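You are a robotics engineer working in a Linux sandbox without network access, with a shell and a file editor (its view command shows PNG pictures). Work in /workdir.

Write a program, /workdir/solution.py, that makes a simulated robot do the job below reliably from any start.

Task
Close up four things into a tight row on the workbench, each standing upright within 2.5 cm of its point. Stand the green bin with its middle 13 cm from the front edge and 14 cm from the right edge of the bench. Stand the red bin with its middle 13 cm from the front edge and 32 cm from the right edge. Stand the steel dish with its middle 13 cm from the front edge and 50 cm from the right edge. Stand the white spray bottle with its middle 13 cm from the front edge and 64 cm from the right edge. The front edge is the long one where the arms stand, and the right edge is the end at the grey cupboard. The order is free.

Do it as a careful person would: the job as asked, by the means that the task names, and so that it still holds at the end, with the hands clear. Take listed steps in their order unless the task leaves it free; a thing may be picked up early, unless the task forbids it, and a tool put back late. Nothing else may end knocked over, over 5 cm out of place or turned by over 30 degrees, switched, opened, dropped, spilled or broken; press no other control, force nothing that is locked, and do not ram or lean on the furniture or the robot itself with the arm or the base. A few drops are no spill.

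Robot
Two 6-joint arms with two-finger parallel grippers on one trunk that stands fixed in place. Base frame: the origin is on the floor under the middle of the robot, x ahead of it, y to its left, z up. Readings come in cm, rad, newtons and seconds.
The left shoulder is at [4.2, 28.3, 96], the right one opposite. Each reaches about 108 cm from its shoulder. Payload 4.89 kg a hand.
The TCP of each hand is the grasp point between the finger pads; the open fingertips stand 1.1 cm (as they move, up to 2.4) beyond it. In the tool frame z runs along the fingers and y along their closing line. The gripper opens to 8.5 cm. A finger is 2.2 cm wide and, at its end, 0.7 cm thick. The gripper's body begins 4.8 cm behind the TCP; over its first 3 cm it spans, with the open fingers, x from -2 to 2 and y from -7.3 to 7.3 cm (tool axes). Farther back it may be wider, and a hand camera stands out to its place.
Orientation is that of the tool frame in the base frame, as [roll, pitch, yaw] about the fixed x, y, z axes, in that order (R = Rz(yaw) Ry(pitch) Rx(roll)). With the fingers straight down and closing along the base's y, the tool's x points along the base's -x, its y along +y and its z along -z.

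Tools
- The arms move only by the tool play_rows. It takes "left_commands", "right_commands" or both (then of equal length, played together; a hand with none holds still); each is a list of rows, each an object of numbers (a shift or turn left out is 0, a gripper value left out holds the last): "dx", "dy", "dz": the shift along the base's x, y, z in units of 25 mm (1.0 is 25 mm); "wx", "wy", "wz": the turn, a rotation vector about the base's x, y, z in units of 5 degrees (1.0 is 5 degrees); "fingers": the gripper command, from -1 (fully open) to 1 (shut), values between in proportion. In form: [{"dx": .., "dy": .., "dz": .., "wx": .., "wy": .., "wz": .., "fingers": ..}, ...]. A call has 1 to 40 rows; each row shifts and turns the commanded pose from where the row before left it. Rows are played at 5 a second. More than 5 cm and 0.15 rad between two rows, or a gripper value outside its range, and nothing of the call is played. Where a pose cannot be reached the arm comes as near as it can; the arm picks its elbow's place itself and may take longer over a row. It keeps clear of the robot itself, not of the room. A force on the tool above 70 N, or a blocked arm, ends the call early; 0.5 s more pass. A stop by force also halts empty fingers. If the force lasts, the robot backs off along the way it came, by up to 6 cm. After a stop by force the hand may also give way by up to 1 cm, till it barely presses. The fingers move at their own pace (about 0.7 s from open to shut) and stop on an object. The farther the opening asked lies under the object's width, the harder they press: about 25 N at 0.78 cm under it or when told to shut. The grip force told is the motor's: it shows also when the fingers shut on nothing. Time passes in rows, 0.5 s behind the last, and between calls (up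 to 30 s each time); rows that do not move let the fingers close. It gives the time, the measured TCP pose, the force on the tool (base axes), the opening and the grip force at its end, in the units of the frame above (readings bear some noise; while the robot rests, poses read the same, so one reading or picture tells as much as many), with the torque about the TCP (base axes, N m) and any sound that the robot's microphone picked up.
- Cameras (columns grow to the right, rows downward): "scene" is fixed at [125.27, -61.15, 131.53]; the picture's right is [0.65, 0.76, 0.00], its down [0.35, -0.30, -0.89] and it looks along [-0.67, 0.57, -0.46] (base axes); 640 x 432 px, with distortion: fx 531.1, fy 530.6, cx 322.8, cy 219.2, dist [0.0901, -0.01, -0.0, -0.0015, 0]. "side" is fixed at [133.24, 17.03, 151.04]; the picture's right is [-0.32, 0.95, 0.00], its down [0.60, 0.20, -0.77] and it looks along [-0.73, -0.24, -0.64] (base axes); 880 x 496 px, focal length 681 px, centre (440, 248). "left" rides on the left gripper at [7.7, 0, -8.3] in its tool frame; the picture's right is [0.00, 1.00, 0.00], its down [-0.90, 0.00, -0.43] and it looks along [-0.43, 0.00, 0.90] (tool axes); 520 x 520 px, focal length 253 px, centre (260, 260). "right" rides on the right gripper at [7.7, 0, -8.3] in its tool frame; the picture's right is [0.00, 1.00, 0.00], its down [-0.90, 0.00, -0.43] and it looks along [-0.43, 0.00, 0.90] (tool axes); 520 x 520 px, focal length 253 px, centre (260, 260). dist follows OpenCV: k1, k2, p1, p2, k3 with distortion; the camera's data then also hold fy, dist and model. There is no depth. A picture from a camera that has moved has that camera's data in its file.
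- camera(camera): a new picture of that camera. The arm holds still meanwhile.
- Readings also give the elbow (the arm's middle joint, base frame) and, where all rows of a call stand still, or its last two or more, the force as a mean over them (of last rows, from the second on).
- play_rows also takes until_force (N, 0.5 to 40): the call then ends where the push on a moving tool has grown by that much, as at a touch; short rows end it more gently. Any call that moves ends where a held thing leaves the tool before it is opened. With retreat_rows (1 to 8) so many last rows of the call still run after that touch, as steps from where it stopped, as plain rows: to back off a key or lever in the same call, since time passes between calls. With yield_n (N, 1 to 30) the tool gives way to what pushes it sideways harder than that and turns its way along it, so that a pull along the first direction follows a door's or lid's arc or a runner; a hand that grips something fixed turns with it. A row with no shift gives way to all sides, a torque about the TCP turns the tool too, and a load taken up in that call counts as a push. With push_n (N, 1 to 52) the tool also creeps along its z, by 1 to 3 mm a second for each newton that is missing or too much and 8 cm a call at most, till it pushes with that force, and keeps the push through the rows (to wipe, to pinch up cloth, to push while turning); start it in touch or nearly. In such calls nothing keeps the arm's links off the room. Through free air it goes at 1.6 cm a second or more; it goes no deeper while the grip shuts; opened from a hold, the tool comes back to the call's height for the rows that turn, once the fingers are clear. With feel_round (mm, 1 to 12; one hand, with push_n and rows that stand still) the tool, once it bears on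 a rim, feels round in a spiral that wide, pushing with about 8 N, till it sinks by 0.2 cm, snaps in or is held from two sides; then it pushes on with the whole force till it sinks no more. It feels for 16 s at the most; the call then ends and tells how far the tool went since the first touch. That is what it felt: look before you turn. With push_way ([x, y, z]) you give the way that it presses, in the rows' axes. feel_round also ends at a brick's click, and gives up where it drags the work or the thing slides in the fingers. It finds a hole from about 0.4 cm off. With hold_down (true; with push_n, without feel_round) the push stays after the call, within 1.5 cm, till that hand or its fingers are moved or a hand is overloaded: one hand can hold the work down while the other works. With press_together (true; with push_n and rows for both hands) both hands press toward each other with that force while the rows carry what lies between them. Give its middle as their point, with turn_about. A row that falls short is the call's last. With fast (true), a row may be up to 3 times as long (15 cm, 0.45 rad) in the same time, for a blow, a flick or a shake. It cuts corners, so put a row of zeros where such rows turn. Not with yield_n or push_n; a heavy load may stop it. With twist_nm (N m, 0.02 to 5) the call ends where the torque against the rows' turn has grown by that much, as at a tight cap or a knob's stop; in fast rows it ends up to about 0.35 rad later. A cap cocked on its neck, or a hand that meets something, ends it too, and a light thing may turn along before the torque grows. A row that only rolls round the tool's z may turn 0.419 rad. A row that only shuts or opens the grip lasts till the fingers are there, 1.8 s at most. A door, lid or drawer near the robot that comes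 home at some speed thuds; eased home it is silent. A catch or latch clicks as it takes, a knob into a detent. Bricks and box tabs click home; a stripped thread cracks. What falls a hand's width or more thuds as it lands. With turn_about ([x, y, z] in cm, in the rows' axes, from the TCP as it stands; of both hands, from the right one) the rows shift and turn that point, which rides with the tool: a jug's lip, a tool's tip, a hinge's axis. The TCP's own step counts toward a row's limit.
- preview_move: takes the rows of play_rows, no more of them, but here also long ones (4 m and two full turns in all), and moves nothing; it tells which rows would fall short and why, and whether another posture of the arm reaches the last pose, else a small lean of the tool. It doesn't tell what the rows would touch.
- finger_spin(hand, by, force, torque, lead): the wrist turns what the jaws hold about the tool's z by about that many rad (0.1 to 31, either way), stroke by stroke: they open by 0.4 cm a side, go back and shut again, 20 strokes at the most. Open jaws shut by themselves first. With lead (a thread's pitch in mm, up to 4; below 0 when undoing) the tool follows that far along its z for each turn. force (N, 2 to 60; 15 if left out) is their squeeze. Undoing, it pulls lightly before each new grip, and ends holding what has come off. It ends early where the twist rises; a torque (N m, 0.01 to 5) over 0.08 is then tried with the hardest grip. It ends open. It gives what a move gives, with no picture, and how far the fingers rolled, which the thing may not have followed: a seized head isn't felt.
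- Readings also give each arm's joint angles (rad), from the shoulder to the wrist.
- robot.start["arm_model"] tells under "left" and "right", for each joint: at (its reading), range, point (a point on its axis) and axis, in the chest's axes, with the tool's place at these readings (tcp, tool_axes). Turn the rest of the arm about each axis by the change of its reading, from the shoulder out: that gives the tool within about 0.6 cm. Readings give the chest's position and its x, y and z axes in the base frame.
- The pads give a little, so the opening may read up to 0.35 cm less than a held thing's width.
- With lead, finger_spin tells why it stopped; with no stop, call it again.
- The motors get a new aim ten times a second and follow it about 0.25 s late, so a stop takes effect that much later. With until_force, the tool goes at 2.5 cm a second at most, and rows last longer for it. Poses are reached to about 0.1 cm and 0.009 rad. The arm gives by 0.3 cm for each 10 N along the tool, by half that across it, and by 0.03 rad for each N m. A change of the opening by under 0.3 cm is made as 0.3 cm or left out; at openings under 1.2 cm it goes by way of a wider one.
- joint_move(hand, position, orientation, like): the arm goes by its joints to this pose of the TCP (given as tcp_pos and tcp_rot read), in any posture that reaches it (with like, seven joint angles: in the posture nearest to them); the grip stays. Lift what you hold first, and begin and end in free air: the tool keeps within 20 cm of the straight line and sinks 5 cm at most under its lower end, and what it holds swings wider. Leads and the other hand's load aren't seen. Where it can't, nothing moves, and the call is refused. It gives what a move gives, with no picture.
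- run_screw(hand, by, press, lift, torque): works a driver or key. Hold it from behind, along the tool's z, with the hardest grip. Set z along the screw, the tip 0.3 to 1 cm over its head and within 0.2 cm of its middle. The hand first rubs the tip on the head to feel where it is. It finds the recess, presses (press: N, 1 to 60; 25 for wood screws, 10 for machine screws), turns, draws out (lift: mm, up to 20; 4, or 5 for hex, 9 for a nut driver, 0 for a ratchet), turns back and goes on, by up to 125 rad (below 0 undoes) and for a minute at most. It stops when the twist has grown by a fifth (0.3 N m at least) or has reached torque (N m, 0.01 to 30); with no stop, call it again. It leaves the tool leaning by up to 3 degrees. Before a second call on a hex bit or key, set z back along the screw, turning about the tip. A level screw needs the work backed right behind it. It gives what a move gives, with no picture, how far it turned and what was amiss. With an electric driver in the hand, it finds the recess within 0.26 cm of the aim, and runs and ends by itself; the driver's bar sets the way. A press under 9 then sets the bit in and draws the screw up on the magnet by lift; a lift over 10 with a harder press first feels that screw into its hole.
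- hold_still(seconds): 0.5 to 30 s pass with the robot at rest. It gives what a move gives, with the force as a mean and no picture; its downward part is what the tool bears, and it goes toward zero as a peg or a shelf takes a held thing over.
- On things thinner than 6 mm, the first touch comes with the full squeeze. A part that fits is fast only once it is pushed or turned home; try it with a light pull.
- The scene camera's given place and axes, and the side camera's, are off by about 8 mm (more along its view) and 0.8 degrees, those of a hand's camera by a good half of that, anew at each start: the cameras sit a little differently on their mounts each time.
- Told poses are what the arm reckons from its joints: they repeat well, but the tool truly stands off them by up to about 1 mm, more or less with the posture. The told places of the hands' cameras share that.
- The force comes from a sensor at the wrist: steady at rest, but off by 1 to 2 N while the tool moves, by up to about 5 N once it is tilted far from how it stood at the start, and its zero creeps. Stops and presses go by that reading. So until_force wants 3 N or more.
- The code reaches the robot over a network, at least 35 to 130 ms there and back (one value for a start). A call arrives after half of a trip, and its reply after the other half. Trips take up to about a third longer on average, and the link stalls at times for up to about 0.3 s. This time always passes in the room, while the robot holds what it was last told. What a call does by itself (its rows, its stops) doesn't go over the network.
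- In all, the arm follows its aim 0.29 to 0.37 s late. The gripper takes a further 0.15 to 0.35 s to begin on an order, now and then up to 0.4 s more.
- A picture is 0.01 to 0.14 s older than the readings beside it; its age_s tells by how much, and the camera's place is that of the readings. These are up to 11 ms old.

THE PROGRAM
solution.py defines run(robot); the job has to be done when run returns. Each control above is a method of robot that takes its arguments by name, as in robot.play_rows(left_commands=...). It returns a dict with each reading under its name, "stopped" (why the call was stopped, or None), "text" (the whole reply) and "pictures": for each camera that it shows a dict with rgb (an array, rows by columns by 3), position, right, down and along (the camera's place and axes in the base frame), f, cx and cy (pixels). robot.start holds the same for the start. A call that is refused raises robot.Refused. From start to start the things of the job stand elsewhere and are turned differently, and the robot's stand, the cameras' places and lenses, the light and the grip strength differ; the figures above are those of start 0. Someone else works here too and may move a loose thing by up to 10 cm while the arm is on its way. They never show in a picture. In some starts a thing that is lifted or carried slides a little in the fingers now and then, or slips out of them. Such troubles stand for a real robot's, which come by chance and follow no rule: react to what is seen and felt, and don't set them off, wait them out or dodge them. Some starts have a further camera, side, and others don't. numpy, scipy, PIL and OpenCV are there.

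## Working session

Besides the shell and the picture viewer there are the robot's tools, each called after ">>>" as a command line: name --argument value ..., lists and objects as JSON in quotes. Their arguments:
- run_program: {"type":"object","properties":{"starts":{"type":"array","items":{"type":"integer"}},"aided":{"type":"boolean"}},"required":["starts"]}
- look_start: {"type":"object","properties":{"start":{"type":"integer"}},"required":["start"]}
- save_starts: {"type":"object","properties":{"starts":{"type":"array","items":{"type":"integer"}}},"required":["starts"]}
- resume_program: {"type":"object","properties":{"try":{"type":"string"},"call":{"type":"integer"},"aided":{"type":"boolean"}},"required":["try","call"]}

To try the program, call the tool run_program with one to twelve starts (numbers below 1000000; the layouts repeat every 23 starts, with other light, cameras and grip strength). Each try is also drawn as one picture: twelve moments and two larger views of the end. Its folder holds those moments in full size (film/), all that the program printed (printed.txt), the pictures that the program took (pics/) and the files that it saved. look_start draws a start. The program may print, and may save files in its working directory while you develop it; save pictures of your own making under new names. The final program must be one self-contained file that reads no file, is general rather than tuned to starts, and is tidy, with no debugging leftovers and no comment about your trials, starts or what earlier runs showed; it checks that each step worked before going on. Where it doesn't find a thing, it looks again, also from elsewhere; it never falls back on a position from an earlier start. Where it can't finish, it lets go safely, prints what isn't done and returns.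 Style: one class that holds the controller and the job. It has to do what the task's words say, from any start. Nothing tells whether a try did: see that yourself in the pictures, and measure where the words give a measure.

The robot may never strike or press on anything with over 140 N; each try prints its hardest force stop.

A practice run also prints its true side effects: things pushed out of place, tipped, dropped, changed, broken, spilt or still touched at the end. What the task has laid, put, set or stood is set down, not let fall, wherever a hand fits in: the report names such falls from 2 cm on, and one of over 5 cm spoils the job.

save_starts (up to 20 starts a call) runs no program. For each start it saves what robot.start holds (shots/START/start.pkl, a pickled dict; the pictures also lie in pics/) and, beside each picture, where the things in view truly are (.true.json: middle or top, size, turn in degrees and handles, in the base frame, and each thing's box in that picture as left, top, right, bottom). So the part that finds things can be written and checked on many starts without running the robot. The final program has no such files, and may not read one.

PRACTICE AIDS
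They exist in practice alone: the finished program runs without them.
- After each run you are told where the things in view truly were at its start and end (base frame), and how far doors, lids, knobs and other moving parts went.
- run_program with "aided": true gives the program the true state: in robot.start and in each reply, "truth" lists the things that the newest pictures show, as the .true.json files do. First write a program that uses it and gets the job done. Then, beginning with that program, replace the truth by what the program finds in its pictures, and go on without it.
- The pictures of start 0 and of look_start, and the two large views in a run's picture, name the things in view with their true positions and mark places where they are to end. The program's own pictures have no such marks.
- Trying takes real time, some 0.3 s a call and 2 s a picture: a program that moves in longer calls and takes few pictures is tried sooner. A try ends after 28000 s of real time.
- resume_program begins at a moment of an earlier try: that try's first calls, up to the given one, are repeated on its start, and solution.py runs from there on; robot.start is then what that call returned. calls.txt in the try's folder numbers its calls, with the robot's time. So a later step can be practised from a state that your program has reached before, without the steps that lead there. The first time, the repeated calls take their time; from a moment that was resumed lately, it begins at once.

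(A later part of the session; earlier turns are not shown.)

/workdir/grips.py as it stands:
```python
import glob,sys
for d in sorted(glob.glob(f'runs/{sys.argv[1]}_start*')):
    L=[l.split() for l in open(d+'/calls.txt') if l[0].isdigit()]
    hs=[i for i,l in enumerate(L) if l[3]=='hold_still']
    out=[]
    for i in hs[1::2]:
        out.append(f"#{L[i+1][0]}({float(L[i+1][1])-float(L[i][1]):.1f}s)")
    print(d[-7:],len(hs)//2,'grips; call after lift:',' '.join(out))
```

>>> run_program --starts '[71,72,73,74,75,76,77,78,79,80,81,82]'

```text
start 71: the program ran to its end; ended at 387 s after 179 calls; force stops 0; side effects: none; picture: runs/034_start71/film.png
truly, at the start (base frame, cm): green parts bin middle [70.2, -16.9, 84.2], turned -90.0 degrees; workbench middle [95.8, 94.2, 39.0], turned -90.0 degrees; red parts bin middle [73.0, 1.0, 84.2], turned -90.0 degrees; steel parts dish middle [69.7, 24.9, 80.1], turned -6.0 degrees; cleaner spray middle [65.0, 64.2, 91.5], turned 0.0 degrees; thermostat middle [88.5, 14.1, 78.9], turned 2.0 degrees; lead wire middle [87.9, 37.4, 78.2]; cleaner spray trigger middle [61.3, 64.2, 100.5], turned to -0.0 degrees (shut 0.0, open 20.0); thermostat middle [92.3, 17.4, 78.9], turned 7.0 degrees; lead wire middle [90.9, 40.7, 78.2]; lead wire middle [94.5, 36.7, 78.2]; thermostat middle [95.9, 13.4, 78.9], turned 1.0 degrees
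truly, at the end (base frame, cm): green parts bin middle [73.0, -36.9, 84.3], turned -90.0 degrees; workbench middle [95.8, 94.2, 39.0], turned -90.0 degrees; red parts bin middle [72.8, -19.0, 84.3], turned -90.0 degrees; steel parts dish middle [72.6, -1.1, 80.1], turned -10.0 degrees; cleaner spray middle [72.6, 13.0, 91.5], turned 0.0 degrees; cleaner spray trigger middle [68.9, 13.0, 100.5], turned to -0.0 degrees (shut 0.0, open 20.0)
truly, parts that move: cleaner spray trigger turns from 0 (shut) to 20 (open) degrees: -0 at the start, -0 to -0 on the way, -0 at the end; tester power switch slides from 0 (shut) to 18 (open) mm: 0 at the start, 0 to 0 on the way, 0 at the end; test key slides from 0 (shut) to 4 (open) mm: -0 at the start, -0 to -0 on the way, -0 at the end; probe arm turns from -3 (shut) to 100 (open) degrees: 100 at the start, 100 to 100 on the way, 100 at the end; counting scale tare button slides from 0 (shut) to 2 (open) mm: -0 at the start, -0 to -0 on the way, -0 at the end
done: the green bin stands 0.2 cm from its point
done: the red bin stands 0.2 cm from its point
done: the steel dish stands 0.2 cm from its point
done: the spray bottle stands 0.0 cm from its point

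start 72: the program ran to its end; ended at 369 s after 182 calls; force stops 0; side effects: none; picture: runs/034_start72/film.png
truly, at the start (base frame, cm): green parts bin middle [75.3, -33.3, 84.2], turned -90.0 degrees; workbench middle [100.8, 89.2, 39.0], turned -90.0 degrees; red parts bin middle [75.4, -17.0, 84.2], turned -90.0 degrees; steel parts dish middle [81.2, 8.2, 80.1], turned -174.0 degrees; cleaner spray middle [73.9, 45.1, 91.5], turned 0.0 degrees; cleaner spray trigger middle [70.2, 45.1, 100.5], turned to -0.0 degrees (shut 0.0, open 20.0); tester power switch middle [97.0, -38.0, 83.8], slid to 0.0 (shut 0.0, open 1.8); test key middle [98.0, -33.5, 83.5], slid to -0.0 (shut 0.0, open 0.4); probe arm middle [106.3, -27.5, 91.1], turned to 100.0 degrees (shut -3.0, open 100.0)
truly, at the end (base frame, cm): green parts bin middle [78.1, -42.1, 84.3], turned -90.0 degrees; workbench middle [100.8, 89.2, 39.0], turned -90.0 degrees; red parts bin middle [78.1, -24.2, 84.3], turned -90.0 degrees; steel parts dish middle [78.0, -5.9, 80.1], turned -170.0 degrees; cleaner spray middle [77.9, 7.7, 91.5], turned 0.0 degrees
truly, parts that move: cleaner spray trigger turns from 0 (shut) to 20 (open) degrees: -0 at the start, -0 to -0 on the way, -0 at the end; tester power switch slides from 0 (shut) to 18 (open) mm: 0 at the start, 0 to 0 on the way, 0 at the end; test key slides from 0 (shut) to 4 (open) mm: -0 at the start, -0 to -0 on the way, -0 at the end; probe arm turns from -3 (shut) to 100 (open) degrees: 100 at the start, 100 to 100 on the way, 100 at the end; counting scale tare button slides from 0 (shut) to 2 (open) mm: -0 at the start, -0 to -0 on the way, -0 at the end
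done: the green bin stands 0.1 cm from its point
done: the red bin stands 0.1 cm from its point
done: the steel dish stands 0.1 cm from its point
done: the spray bottle stands 0.0 cm from its point

start 73: the program ran to its end; ended at 361 s after 158 calls; force stops 0; side effects: none; picture: runs/034_start73/film.png
truly, at the start (base frame, cm): green parts bin middle [69.5, -19.7, 84.2], turned -90.0 degrees; workbench middle [95.8, 89.2, 39.0], turned -90.0 degrees; red parts bin middle [70.2, 0.9, 84.2], turned -90.0 degrees; steel parts dish middle [73.0, 21.0, 80.1], turned -90.0 degrees; cleaner spray middle [75.8, 50.3, 91.5], turned 0.0 degrees; cleaner spray trigger middle [72.1, 50.3, 100.5], turned to -0.0 degrees (shut 0.0, open 20.0); lead wire middle [87.9, 32.4, 78.2]; lead wire middle [90.9, 35.7, 78.2]; thermostat middle [88.5, 9.1, 78.9], turned 2.0 degrees; lead wire middle [94.5, 31.7, 78.2]; thermostat middle [92.3, 12.4, 78.9], turned 7.0 degrees
truly, at the end (base frame, cm): green parts bin middle [72.9, -42.1, 84.3], turned -90.0 degrees; workbench middle [95.8, 89.2, 39.0], turned -90.0 degrees; red parts bin middle [73.1, -24.1, 84.3], turned -90.0 degrees; steel parts dish middle [72.9, -6.4, 80.1], turned -90.0 degrees; cleaner spray middle [72.8, 7.8, 91.5], turned -1.0 degrees; counting scale tare button middle [66.4, 67.5, 79.9], slid to -0.0 (shut 0.0, open 0.2)
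truly, parts that move: cleaner spray trigger turns from 0 (shut) to 20 (open) degrees: -0 at the start, -0 to -0 on the way, -0 at the end; counting scale tare button slides from 0 (shut) to 2 (open) mm: -0 at the start, -0 to -0 on the way, -0 at the end; tester power switch slides from 0 (shut) to 18 (open) mm: 0 at the start, 0 to 0 on the way, 0 at the end; test key slides from 0 (shut) to 4 (open) mm: -0 at the start, -0 to -0 on the way, -0 at the end; probe arm turns from -3 (shut) to 100 (open) degrees: 100 at the start, 100 to 100 on the way, 100 at the end
done: the green bin stands 0.2 cm from its point
done: the red bin stands 0.2 cm from its point
done: the steel dish stands 0.2 cm from its point
done: the spray bottle stands 0.1 cm from its point

start 74: the program ran to its end; ended at 289 s after 125 calls; force stops 0; side effects: none; picture: runs/034_start74/film.png
truly, at the start (base frame, cm): green parts bin middle [75.1, -19.7, 84.2], turned -90.0 degrees; workbench middle [100.8, 89.2, 39.0], turned -90.0 degrees; red parts bin middle [75.9, 8.9, 84.2], turned -90.0 degrees; steel parts dish middle [74.5, 26.3, 80.1], turned -176.0 degrees; cleaner spray middle [70.4, 41.0, 91.5], turned 0.0 degrees; cleaner spray trigger middle [66.7, 41.0, 100.5], turned to -0.0 degrees (shut 0.0, open 20.0); lead wire middle [92.9, 32.4, 78.2]; lead wire middle [95.9, 35.7, 78.2]; thermostat middle [93.5, 9.1, 78.9], turned 2.0 degrees
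truly, at the end (base frame, cm): green parts bin middle [78.2, -42.3, 84.3], turned -90.0 degrees; workbench middle [100.8, 89.2, 39.0], turned -90.0 degrees; red parts bin middle [78.2, -24.4, 84.3], turned -90.0 degrees; steel parts dish middle [78.1, -6.2, 80.1], turned 161.0 degrees; cleaner spray middle [77.8, 7.4, 91.5], turned 0.0 degrees
truly, parts that move: cleaner spray trigger turns from 0 (shut) to 20 (open) degrees: -0 at the start, -0 to -0 on the way, -0 at the end; tester power switch slides from 0 (shut) to 18 (open) mm: 0 at the start, 0 to 0 on the way, 0 at the end; test key slides from 0 (shut) to 4 (open) mm: -0 at the start, -0 to -0 on the way, -0 at the end; probe arm turns from -3 (shut) to 100 (open) degrees: 100 at the start, 100 to 100 on the way, 100 at the end; counting scale tare button slides from 0 (shut) to 2 (open) mm: -0 at the start, -0 to -0 on the way, -0 at the end
done: the green bin stands 0.2 cm from its point
done: the red bin stands 0.3 cm from its point
done: the steel dish stands 0.3 cm from its point
done: the spray bottle stands 0.3 cm from its point

start 75: the program ran to its end; ended at 340 s after 153 calls; force stops 0; side effects: none; picture: runs/034_start75/film.png
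truly, at the start (base frame, cm): green parts bin middle [72.1, -27.2, 84.2], turned -90.0 degrees; workbench middle [95.8, 94.2, 39.0], turned -90.0 degrees; red parts bin middle [73.3, -0.6, 84.2], turned -90.0 degrees; steel parts dish middle [79.3, 25.4, 80.1], turned 93.0 degrees; cleaner spray middle [72.6, 59.4, 91.5], turned 0.0 degrees; cleaner spray trigger middle [68.9, 59.4, 100.5], turned to -0.0 degrees (shut 0.0, open 20.0); lead wire middle [87.9, 37.4, 78.2]; thermostat middle [88.5, 14.1, 78.9], turned 2.0 degrees; lead wire middle [90.9, 40.7, 78.2]; thermostat middle [92.3, 17.4, 78.9], turned 7.0 degrees; lead wire middle [94.5, 36.7, 78.2]; tester power switch middle [92.0, -33.0, 83.8], slid to 0.0 (shut 0.0, open 1.8); test key middle [93.0, -28.5, 83.5], slid to -0.0 (shut 0.0, open 0.4)
truly, at the end (base frame, cm): green parts bin middle [73.1, -37.1, 84.3], turned -90.0 degrees; workbench middle [95.8, 94.2, 39.0], turned -90.0 degrees; red parts bin middle [73.3, -19.1, 84.3], turned -90.0 degrees; steel parts dish middle [73.1, -1.4, 80.1], turned 90.0 degrees; cleaner spray middle [72.8, 12.9, 91.5], turned 0.0 degrees; cleaner spray trigger middle [69.1, 13.0, 100.5], turned to -0.0 degrees (shut 0.0, open 20.0)
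truly, parts that move: cleaner spray trigger turns from 0 (shut) to 20 (open) degrees: -0 at the start, -0 to -0 on the way, -0 at the end; tester power switch slides from 0 (shut) to 18 (open) mm: 0 at the start, 0 to 0 on the way, 0 at the end; test key slides from 0 (shut) to 4 (open) mm: -0 at the start, -0 to -0 on the way, -0 at the end; probe arm turns from -3 (shut) to 100 (open) degrees: 100 at the start, 100 to 100 on the way, 100 at the end; counting scale tare button slides from 0 (shut) to 2 (open) mm: -0 at the start, -0 to -0 on the way, -0 at the end
done: the green bin stands 0.0 cm from its point
done: the red bin stands 0.3 cm from its point
done: the steel dish stands 0.5 cm from its point
done: the spray bottle stands 0.2 cm from its point

start 76: the program ran to its end; ended at 328 s after 151 calls; force stops 0; side effects: none; picture: runs/034_start76/film.png
truly, at the start (base frame, cm): green parts bin middle [68.5, -28.5, 84.2], turned -90.0 degrees; workbench middle [90.8, 94.2, 39.0], turned -90.0 degrees; red parts bin middle [64.1, 4.8, 84.2], turned -90.0 degrees; steel parts dish middle [72.7, 22.8, 80.1], turned -94.0 degrees; cleaner spray middle [75.2, 38.1, 91.5], turned 0.0 degrees; cleaner spray trigger middle [71.5, 38.1, 100.5], turned to -0.0 degrees (shut 0.0, open 20.0); tester power switch middle [87.0, -33.0, 83.8], slid to 0.0 (shut 0.0, open 1.8); test key middle [88.0, -28.5, 83.5], slid to -0.0 (shut 0.0, open 0.4); probe arm middle [96.3, -22.5, 91.1], turned to 100.0 degrees (shut -3.0, open 100.0); lead wire middle [82.9, 37.4, 78.2]; thermostat middle [83.5, 14.1, 78.9], turned 2.0 degrees; marker pen middle [88.0, -45.0, 78.9], turned 0.0 degrees; thermostat middle [87.3, 17.4, 78.9], turned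 7.0 degrees; lead wire middle [85.9, 40.7, 78.2]; lead wire middle [89.5, 36.7, 78.2]; thermostat middle [90.9, 13.4, 78.9], turned 1.0 degrees
truly, at the end (base frame, cm): green parts bin middle [68.0, -37.2, 84.3], turned -90.0 degrees; workbench middle [90.8, 94.2, 39.0], turned -90.0 degrees; red parts bin middle [68.3, -19.2, 84.3], turned -90.0 degrees; steel parts dish middle [67.8, -0.9, 80.1], turned -90.0 degrees; cleaner spray middle [67.9, 12.8, 91.5], turned -1.0 degrees; cleaner spray trigger middle [64.2, 12.8, 100.5], turned to -0.0 degrees (shut 0.0, open 20.0)
truly, parts that move: cleaner spray trigger turns from 0 (shut) to 20 (open) degrees: -0 at the start, -0 to -0 on the way, -0 at the end; tester power switch slides from 0 (shut) to 18 (open) mm: 0 at the start, 0 to 0 on the way, 0 at the end; test key slides from 0 (shut) to 4 (open) mm: -0 at the start, -0 to -0 on the way, -0 at the end; probe arm turns from -3 (shut) to 100 (open) degrees: 100 at the start, 100 to 100 on the way, 100 at the end
done: the green bin stands 0.2 cm from its point
done: the red bin stands 0.3 cm from its point
done: the steel dish stands 0.3 cm from its point
done: the spray bottle stands 0.3 cm from its point

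start 77: the program ran to its end; ended at 339 s after 155 calls; force stops 0; side effects: none; picture: runs/034_start77/film.png
truly, at the start (base frame, cm): green parts bin middle [72.9, -35.4, 84.2], turned -90.0 degrees; workbench middle [95.8, 89.2, 39.0], turned -90.0 degrees; red parts bin middle [68.9, -7.8, 84.2], turned -90.0 degrees; steel parts dish middle [77.5, 15.8, 80.1], turned -93.0 degrees; cleaner spray middle [76.8, 60.3, 91.5], turned 0.0 degrees; test key middle [93.0, -33.5, 83.5], slid to -0.0 (shut 0.0, open 0.4); tester power switch middle [92.0, -38.0, 83.8], slid to 0.0 (shut 0.0, open 1.8); probe arm middle [101.3, -27.5, 91.1], turned to 100.0 degrees (shut -3.0, open 100.0)
truly, at the end (base frame, cm): green parts bin middle [73.0, -42.1, 84.3], turned -90.0 degrees; workbench middle [95.8, 89.2, 39.0], turned -90.0 degrees; red parts bin middle [73.2, -24.1, 84.3], turned -90.0 degrees; steel parts dish middle [72.8, -6.2, 80.1], turned -95.0 degrees; cleaner spray middle [72.8, 7.8, 91.5], turned 0.0 degrees
truly, parts that move: test key slides from 0 (shut) to 4 (open) mm: -0 at the start, -0 to -0 on the way, -0 at the end; tester power switch slides from 0 (shut) to 18 (open) mm: 0 at the start, 0 to 0 on the way, 0 at the end; probe arm turns from -3 (shut) to 100 (open) degrees: 100 at the start, 100 to 100 on the way, 100 at the end; cleaner spray trigger turns from 0 (shut) to 20 (open) degrees: -0 at the start, -0 to -0 on the way, -0 at the end; counting scale tare button slides from 0 (shut) to 2 (open) mm: -0 at the start, -0 to -0 on the way, -0 at the end
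done: the green bin stands 0.2 cm from its point
done: the red bin stands 0.2 cm from its point
done: the steel dish stands 0.3 cm from its point
done: the spray bottle stands 0.1 cm from its point

start 78: the program ran to its end; ended at 413 s after 197 calls; force stops 0; side effects: none; picture: runs/034_start78/film.png
truly, at the start (base frame, cm): green parts bin middle [76.2, -20.3, 84.2], turned -90.0 degrees; workbench middle [95.8, 89.2, 39.0], turned -90.0 degrees; red parts bin middle [68.9, 4.4, 84.2], turned -90.0 degrees; steel parts dish middle [77.1, 21.8, 80.1], turned 174.0 degrees; cleaner spray middle [79.5, 41.4, 91.5], turned 0.0 degrees; cleaner spray trigger middle [75.8, 41.4, 100.5], turned to -0.0 degrees (shut 0.0, open 20.0)
truly, at the end (base frame, cm): green parts bin middle [73.2, -42.0, 84.3], turned -90.0 degrees; workbench middle [95.8, 89.2, 39.0], turned -90.0 degrees; red parts bin middle [72.7, -24.1, 84.3], turned -90.0 degrees; steel parts dish middle [73.3, -6.2, 80.1], turned 172.0 degrees; cleaner spray middle [73.1, 7.9, 91.5], turned 0.0 degrees; counting scale tare button middle [66.4, 67.5, 79.9], slid to -0.0 (shut 0.0, open 0.2)
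truly, parts that move: cleaner spray trigger turns from 0 (shut) to 20 (open) degrees: -0 at the start, -0 to -0 on the way, -0 at the end; counting scale tare button slides from 0 (shut) to 2 (open) mm: -0 at the start, -0 to -0 on the way, -0 at the end; tester power switch slides from 0 (shut) to 18 (open) mm: 0 at the start, 0 to 0 on the way, 0 at the end; test key slides from 0 (shut) to 4 (open) mm: -0 at the start, -0 to -0 on the way, -0 at the end; probe arm turns from -3 (shut) to 100 (open) degrees: 100 at the start, 100 to 100 on the way, 100 at the end
done: the green bin stands 0.1 cm from its point
done: the red bin stands 0.4 cm from its point
done: the steel dish stands 0.2 cm from its point
done: the spray bottle stands 0.1 cm from its point

start 79: the program ran to its end; ended at 323 s after 147 calls; force stops 0; side effects: none; picture: runs/034_start79/film.png
truly, at the start (base frame, cm): green parts bin middle [69.7, -35.4, 84.2], turned -90.0 degrees; workbench middle [90.8, 89.2, 39.0], turned -90.0 degrees; red parts bin middle [63.4, -2.0, 84.2], turned -90.0 degrees; steel parts dish middle [70.3, 14.4, 80.1], turned 89.0 degrees; cleaner spray middle [76.6, 52.8, 91.5], turned 0.0 degrees; tester power switch middle [87.0, -38.0, 83.8], slid to 0.0 (shut 0.0, open 1.8); test key middle [88.0, -33.5, 83.5], slid to -0.0 (shut 0.0, open 0.4); cleaner spray trigger middle [72.9, 52.8, 100.5], turned to -0.0 degrees (shut 0.0, open 20.0); probe arm middle [96.3, -27.5, 91.1], turned to 100.0 degrees (shut -3.0, open 100.0); marker pen middle [88.0, -50.0, 78.9], turned 0.0 degrees
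truly, at the end (base frame, cm): green parts bin middle [68.3, -42.0, 84.3], turned -90.0 degrees; workbench middle [90.8, 89.2, 39.0], turned -90.0 degrees; red parts bin middle [68.0, -24.1, 84.3], turned -90.0 degrees; steel parts dish middle [68.0, -6.1, 80.1], turned 87.0 degrees; cleaner spray middle [68.1, 7.9, 91.5], turned 0.0 degrees
truly, parts that move: tester power switch slides from 0 (shut) to 18 (open) mm: 0 at the start, 0 to 0 on the way, 0 at the end; test key slides from 0 (shut) to 4 (open) mm: -0 at the start, -0 to -0 on the way, -0 at the end; cleaner spray trigger turns from 0 (shut) to 20 (open) degrees: -0 at the start, -0 to -0 on the way, -0 at the end; probe arm turns from -3 (shut) to 100 (open) degrees: 100 at the start, 100 to 100 on the way, 100 at the end; counting scale tare button slides from 0 (shut) to 2 (open) mm: -0 at the start, -0 to -0 on the way, -0 at the end
done: the green bin stands 0.2 cm from its point
done: the red bin stands 0.2 cm from its point
done: the steel dish stands 0.6 cm from its point
done: the spray bottle stands 0.2 cm from its point

start 80: the program ran to its end; ended at 363 s after 171 calls; force stops 0; side effects: none; picture: runs/034_start80/film.png
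truly, at the start (base frame, cm): green parts bin middle [69.6, -18.8, 84.2], turned -90.0 degrees; workbench middle [90.8, 94.2, 39.0], turned -90.0 degrees; red parts bin middle [65.3, 3.8, 84.2], turned -90.0 degrees; steel parts dish middle [72.3, 21.8, 80.1], turned -97.0 degrees; cleaner spray middle [62.8, 49.2, 91.5], turned 0.0 degrees; cleaner spray trigger middle [59.1, 49.2, 100.5], turned to -0.0 degrees (shut 0.0, open 20.0); thermostat middle [83.5, 14.1, 78.9], turned 2.0 degrees; lead wire middle [82.9, 37.4, 78.2]; thermostat middle [87.3, 17.4, 78.9], turned 7.0 degrees; lead wire middle [85.9, 40.7, 78.2]; tester power switch middle [87.0, -33.0, 83.8], slid to 0.0 (shut 0.0, open 1.8); lead wire middle [89.5, 36.7, 78.2]; test key middle [88.0, -28.5, 83.5], slid to -0.0 (shut 0.0, open 0.4); thermostat middle [90.9, 13.4, 78.9], turned 1.0 degrees; thermostat middle [94.3, 18.6, 78.9], turned 9.0 degrees; sleeve middle [87.3, 3.9, 78.5], turned 14.0 degrees
truly, at the end (base frame, cm): green parts bin middle [67.9, -37.1, 84.3], turned -90.0 degrees; workbench middle [90.8, 94.2, 39.0], turned -90.0 degrees; red parts bin middle [68.2, -19.1, 84.3], turned -91.0 degrees; steel parts dish middle [67.9, -1.5, 80.1], turned 167.0 degrees; cleaner spray middle [67.8, 12.9, 91.5], turned 0.0 degrees; cleaner spray trigger middle [64.1, 12.9, 100.5], turned to -0.0 degrees (shut 0.0, open 20.0)
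truly, parts that move: cleaner spray trigger turns from 0 (shut) to 20 (open) degrees: -0 at the start, -0 to -0 on the way, -0 at the end; tester power switch slides from 0 (shut) to 18 (open) mm: 0 at the start, 0 to 0 on the way, 0 at the end; test key slides from 0 (shut) to 4 (open) mm: -0 at the start, -0 to -0 on the way, -0 at the end; probe arm turns from -3 (shut) to 100 (open) degrees: 100 at the start, 100 to 100 on the way, 100 at the end; counting scale tare button slides from 0 (shut) to 2 (open) mm: -0 at the start, -0 to -0 on the way, -0 at the end
done: the green bin stands 0.3 cm from its point
done: the red bin stands 0.1 cm from its point
done: the steel dish stands 0.5 cm from its point
done: the spray bottle stands 0.1 cm from its point

start 81: the program ran to its end; ended at 365 s after 172 calls; force stops 0; side effects: none; picture: runs/034_start81/film.png
truly, at the start (base frame, cm): green parts bin middle [70.6, -16.6, 84.2], turned -90.0 degrees; workbench middle [95.8, 94.2, 39.0], turned -90.0 degrees; red parts bin middle [72.0, 6.3, 84.2], turned -90.0 degrees; steel parts dish middle [68.6, 26.1, 80.1], turned -172.0 degrees; cleaner spray middle [70.1, 41.0, 91.5], turned 0.0 degrees; cleaner spray trigger middle [66.4, 41.0, 100.5], turned to -0.0 degrees (shut 0.0, open 20.0); thermostat middle [88.5, 14.1, 78.9], turned 2.0 degrees; lead wire middle [87.9, 37.4, 78.2]; thermostat middle [92.3, 17.4, 78.9], turned 7.0 degrees; lead wire middle [90.9, 40.7, 78.2]; thermostat middle [95.9, 13.4, 78.9], turned 1.0 degrees; tester power switch middle [92.0, -33.0, 83.8], slid to 0.0 (shut 0.0, open 1.8); test key middle [93.0, -28.5, 83.5], slid to -0.0 (shut 0.0, open 0.4); lead wire middle [94.5, 36.7, 78.2];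 sleeve middle [92.3, 3.9, 78.5], turned 14.0 degrees; thermostat middle [99.3, 18.6, 78.9], turned 9.0 degrees
truly, at the end (base frame, cm): green parts bin middle [73.1, -36.7, 84.3], turned -90.0 degrees; workbench middle [95.8, 94.2, 39.0], turned -90.0 degrees; red parts bin middle [73.1, -18.9, 84.3], turned -90.0 degrees; steel parts dish middle [73.0, -0.7, 80.1], turned -168.0 degrees; cleaner spray middle [72.5, 13.3, 91.5], turned -1.0 degrees; cleaner spray trigger middle [68.8, 13.3, 100.5], turned to -0.0 degrees (shut 0.0, open 20.0)
truly, parts that move: cleaner spray trigger turns from 0 (shut) to 20 (open) degrees: -0 at the start, -0 to -0 on the way, -0 at the end; tester power switch slides from 0 (shut) to 18 (open) mm: 0 at the start, 0 to 0 on the way, 0 at the end; test key slides from 0 (shut) to 4 (open) mm: -0 at the start, -0 to -0 on the way, -0 at the end; probe arm turns from -3 (shut) to 100 (open) degrees: 100 at the start, 100 to 100 on the way, 100 at the end; counting scale tare button slides from 0 (shut) to 2 (open) mm: -0 at the start, -0 to -0 on the way, -0 at the end
done: the green bin stands 0.3 cm from its point
done: the red bin stands 0.1 cm from its point
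done: the steel dish stands 0.4 cm from its point
done: the spray bottle stands 0.4 cm from its point

start 82: the program ran to its end; ended at 303 s after 146 calls; force stops 0; side effects: none; picture: runs/034_start82/film.png
truly, at the start (base frame, cm): green parts bin middle [63.3, -36.3, 84.2], turned -90.0 degrees; workbench middle [90.8, 84.2, 39.0], turned -90.0 degrees; red parts bin middle [65.9, -16.7, 84.2], turned -90.0 degrees; steel parts dish middle [70.7, 19.9, 80.1], turned 89.0 degrees; cleaner spray middle [62.5, 35.9, 91.5], turned 0.0 degrees; cleaner spray trigger middle [58.8, 35.9, 100.5], turned to -0.0 degrees (shut 0.0, open 20.0); thermostat middle [83.5, 4.1, 78.9], turned 2.0 degrees; thermostat middle [87.3, 7.4, 78.9], turned 7.0 degrees; lead wire middle [82.9, 27.4, 78.2]; thermostat middle [90.9, 3.4, 78.9], turned 1.0 degrees; lead wire middle [85.9, 30.7, 78.2]; lead wire middle [89.5, 26.7, 78.2]; sleeve middle [87.3, -6.1, 78.5], turned 14.0 degrees; thermostat middle [94.3, 8.6, 78.9], turned 9.0 degrees; sleeve middle [89.7, -4.0, 78.2], turned -28.0 degrees; sleeve middle [88.7, -6.7, 78.8], turned -167.0 degrees
truly, at the end (base frame, cm): green parts bin middle [68.2, -47.1, 84.3], turned -90.0 degrees; workbench middle [90.8, 84.2, 39.0], turned -90.0 degrees; red parts bin middle [68.2, -29.0, 84.3], turned -90.0 degrees; steel parts dish middle [68.1, -10.6, 80.1], turned 64.0 degrees; cleaner spray middle [67.6, 2.9, 91.5], turned 0.0 degrees; counting scale tare button middle [61.4, 62.5, 79.9], slid to -0.0 (shut 0.0, open 0.2)
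truly, parts that move: cleaner spray trigger turns from 0 (shut) to 20 (open) degrees: -0 at the start, -0 to -0 on the way, -0 at the end; tester power switch slides from 0 (shut) to 18 (open) mm: 0 at the start, 0 to 0 on the way, 0 at the end; counting scale tare button slides from 0 (shut) to 2 (open) mm: -0 at the start, -0 to -0 on the way, -0 at the end; probe arm turns from -3 (shut) to 100 (open) degrees: 100 at the start, 100 to 100 on the way, 100 at the end; test key slides from 0 (shut) to 4 (open) mm: -0 at the start, -0 to -0 on the way, -0 at the end
done: the green bin stands 0.1 cm from its point
done: the red bin stands 0.0 cm from its point
done: the steel dish stands 0.7 cm from its point
done: the spray bottle stands 0.3 cm from its point
```

```bash
cd /workdir && cat > chk34.py <<'EOF'
import numpy as np
E={71:((95.8,94.2),(73.0,-36.9),(72.8,-19.0),(72.6,-1.1),(72.6,13.0)),
72:((100.8,89.2),(78.1,-42.1),(78.1,-24.2),(78.0,-5.9),(77.9,7.7)),
73:((95.8,89.2),(72.9,-42.1),(73.1,-24.1),(72.9,-6.4),(72.8,7.8)),
74:((100.8,89.2),(78.2,-42.3),(78.2,-24.4),(78.1,-6.2),(77.8,7.4)),
75:((95.8,94.2),(73.1,-37.1),(73.3,-19.1),(73.1,-1.4),(72.8,12.9)),
76:((90.8,94.2),(68.0,-37.2),(68.3,-19.2),(67.8,-0.9),(67.9,12.8)),
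77:((95.8,89.2),(73.0,-42.1),(73.2,-24.1),(72.8,-6.2),(72.8,7.8)),
78:((95.8,89.2),(73.2,-42.0),(72.7,-24.1),(73.3,-6.2),(73.1,7.9)),
79:((90.8,89.2),(68.3,-42.0),(68.0,-24.1),(68.0,-6.1),(68.1,7.9)),
80:((90.8,94.2),(67.9,-37.1),(68.2,-19.1),(67.9,-1.5),(67.8,12.9)),
81:((95.8,94.2),(73.1,-36.7),(73.1,-18.9),(73.0,-0.7),(72.5,13.3)),
82:((90.8,84.2),(68.2,-47.1),(68.2,-29.0),(68.1,-10.6),(67.6,2.9))}
for s,(b,*t) in E.items():
    print(s,[round(float(np.hypot(p[0]-(b[0]-35.75+13),p[1]-(b[1]-145.25+d))),2) for p,d in zip(t,(14,32,50,64))])
EOF
python chk34.py; python grips.py 034; cmp solution.py core.py && echo final; grep -nE "open\(|pickle|truth|dprint" solution.py
```

```text
71 [0.16, 0.25, 0.45, 0.45]
72 [0.07, 0.16, 0.16, 0.29]
73 [0.16, 0.07, 0.38, 0.29]
74 [0.29, 0.38, 0.16, 0.6]
75 [0.07, 0.25, 0.35, 0.25]
76 [0.16, 0.29, 0.29, 0.21]
77 [0.07, 0.16, 0.29, 0.29]
78 [0.16, 0.35, 0.29, 0.07]
79 [0.25, 0.07, 0.07, 0.07]
80 [0.16, 0.16, 0.47, 0.25]
81 [0.35, 0.16, 0.35, 0.65]
82 [0.16, 0.16, 0.45, 0.45]
start71 5 grips; call after lift: #52(10.6s) #94(7.0s) #119(12.7s) #144(8.3s) #169(18.3s)
start72 5 grips; call after lift: #74(5.9s) #99(5.1s) #121(8.3s) #145(3.5s) #172(15.9s)
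start73 4 grips; call after lift: #74(11.7s) #99(12.4s) #123(12.9s) #148(19.5s)
start74 4 grips; call after lift: #44(11.5s) #69(15.5s) #90(15.3s) #115(17.7s)
start75 5 grips; call after lift: #44(5.9s) #69(1.1s) #93(9.1s) #118(14.4s) #143(20.6s)
start76 5 grips; call after lift: #44(5.4s) #69(1.3s) #94(12.4s) #116(13.0s) #141(14.5s)
start77 4 grips; call after lift: #70(7.3s) #95(9.4s) #119(11.9s) #144(2.8s)
start78 7 grips; call after lift: #44(11.3s) #69(14.3s) #93(14.3s) #118(13.9s) #141(1.9s) #164(3.6s) #187(3.4s)
start79 4 grips; call after lift: #44(4.7s) #69(11.9s) #111(14.0s) #136(4.7s)
start80 5 grips; call after lift: #62(11.8s) #87(11.6s) #113(12.7s) #138(13.1s) #161(6.4s)
start81 6 grips; call after lift: #44(10.4s) #69(12.0s) #91(13.7s) #116(12.3s) #139(1.9s) #162(3.1s)
start82 4 grips; call after lift: #62(4.1s) #87(7.2s) #112(15.6s) #136(16.6s)
final
```

View /workdir/runs/034_start78/film.png

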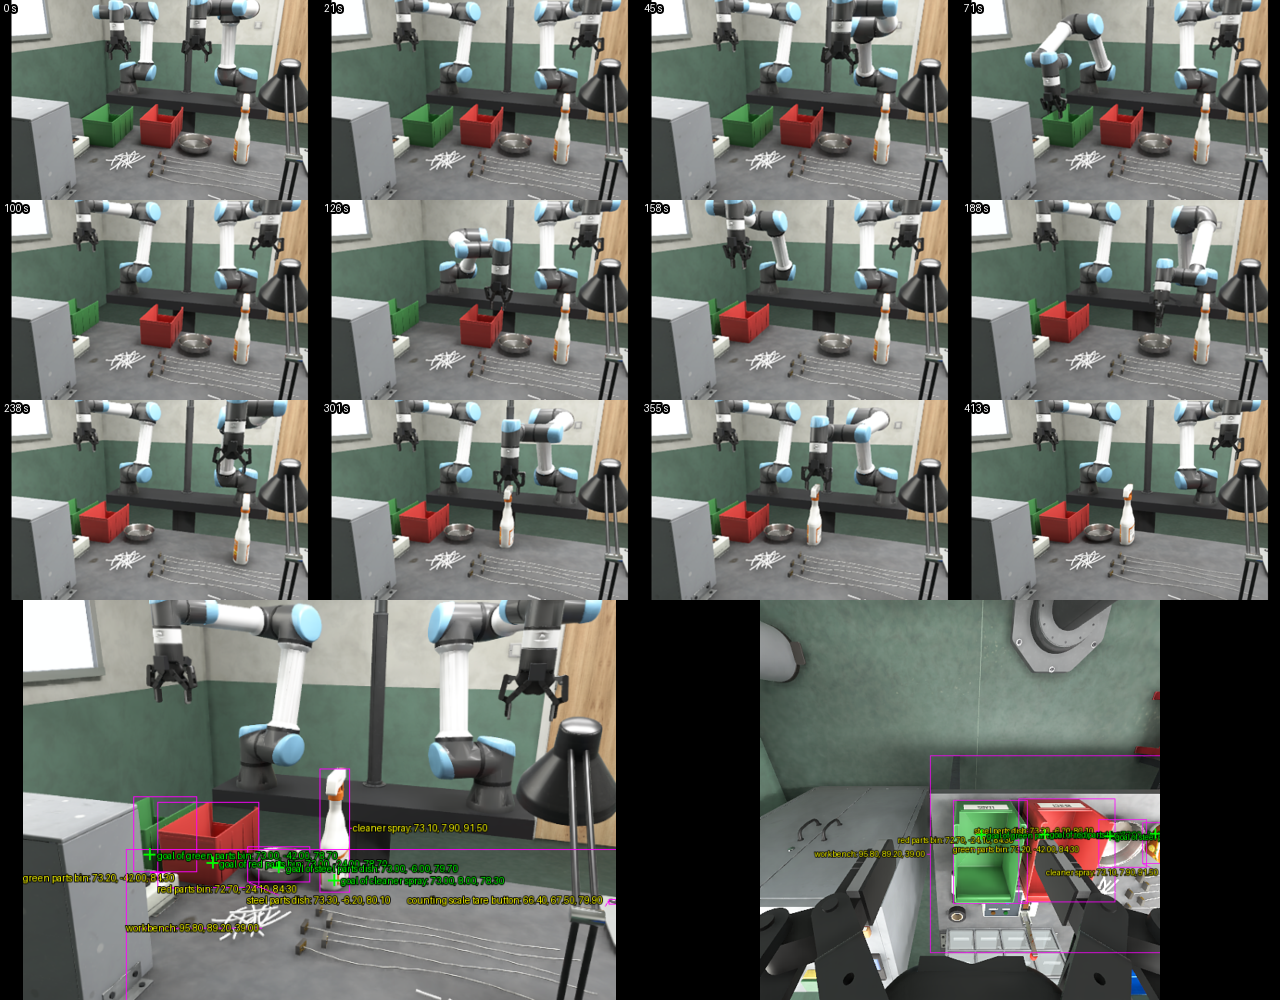

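View /workdir/runs/034_start80/film.png

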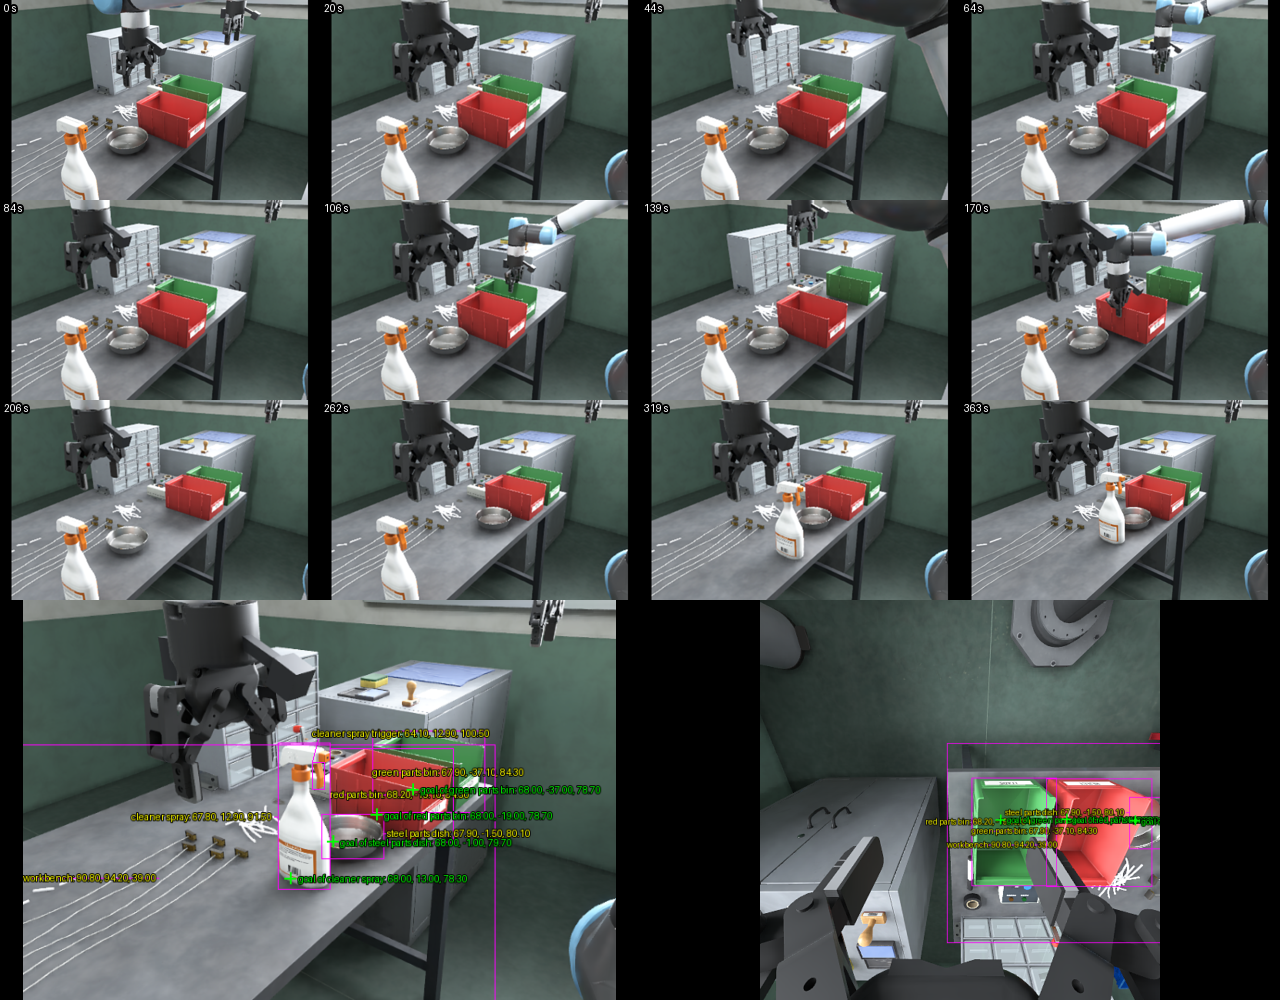

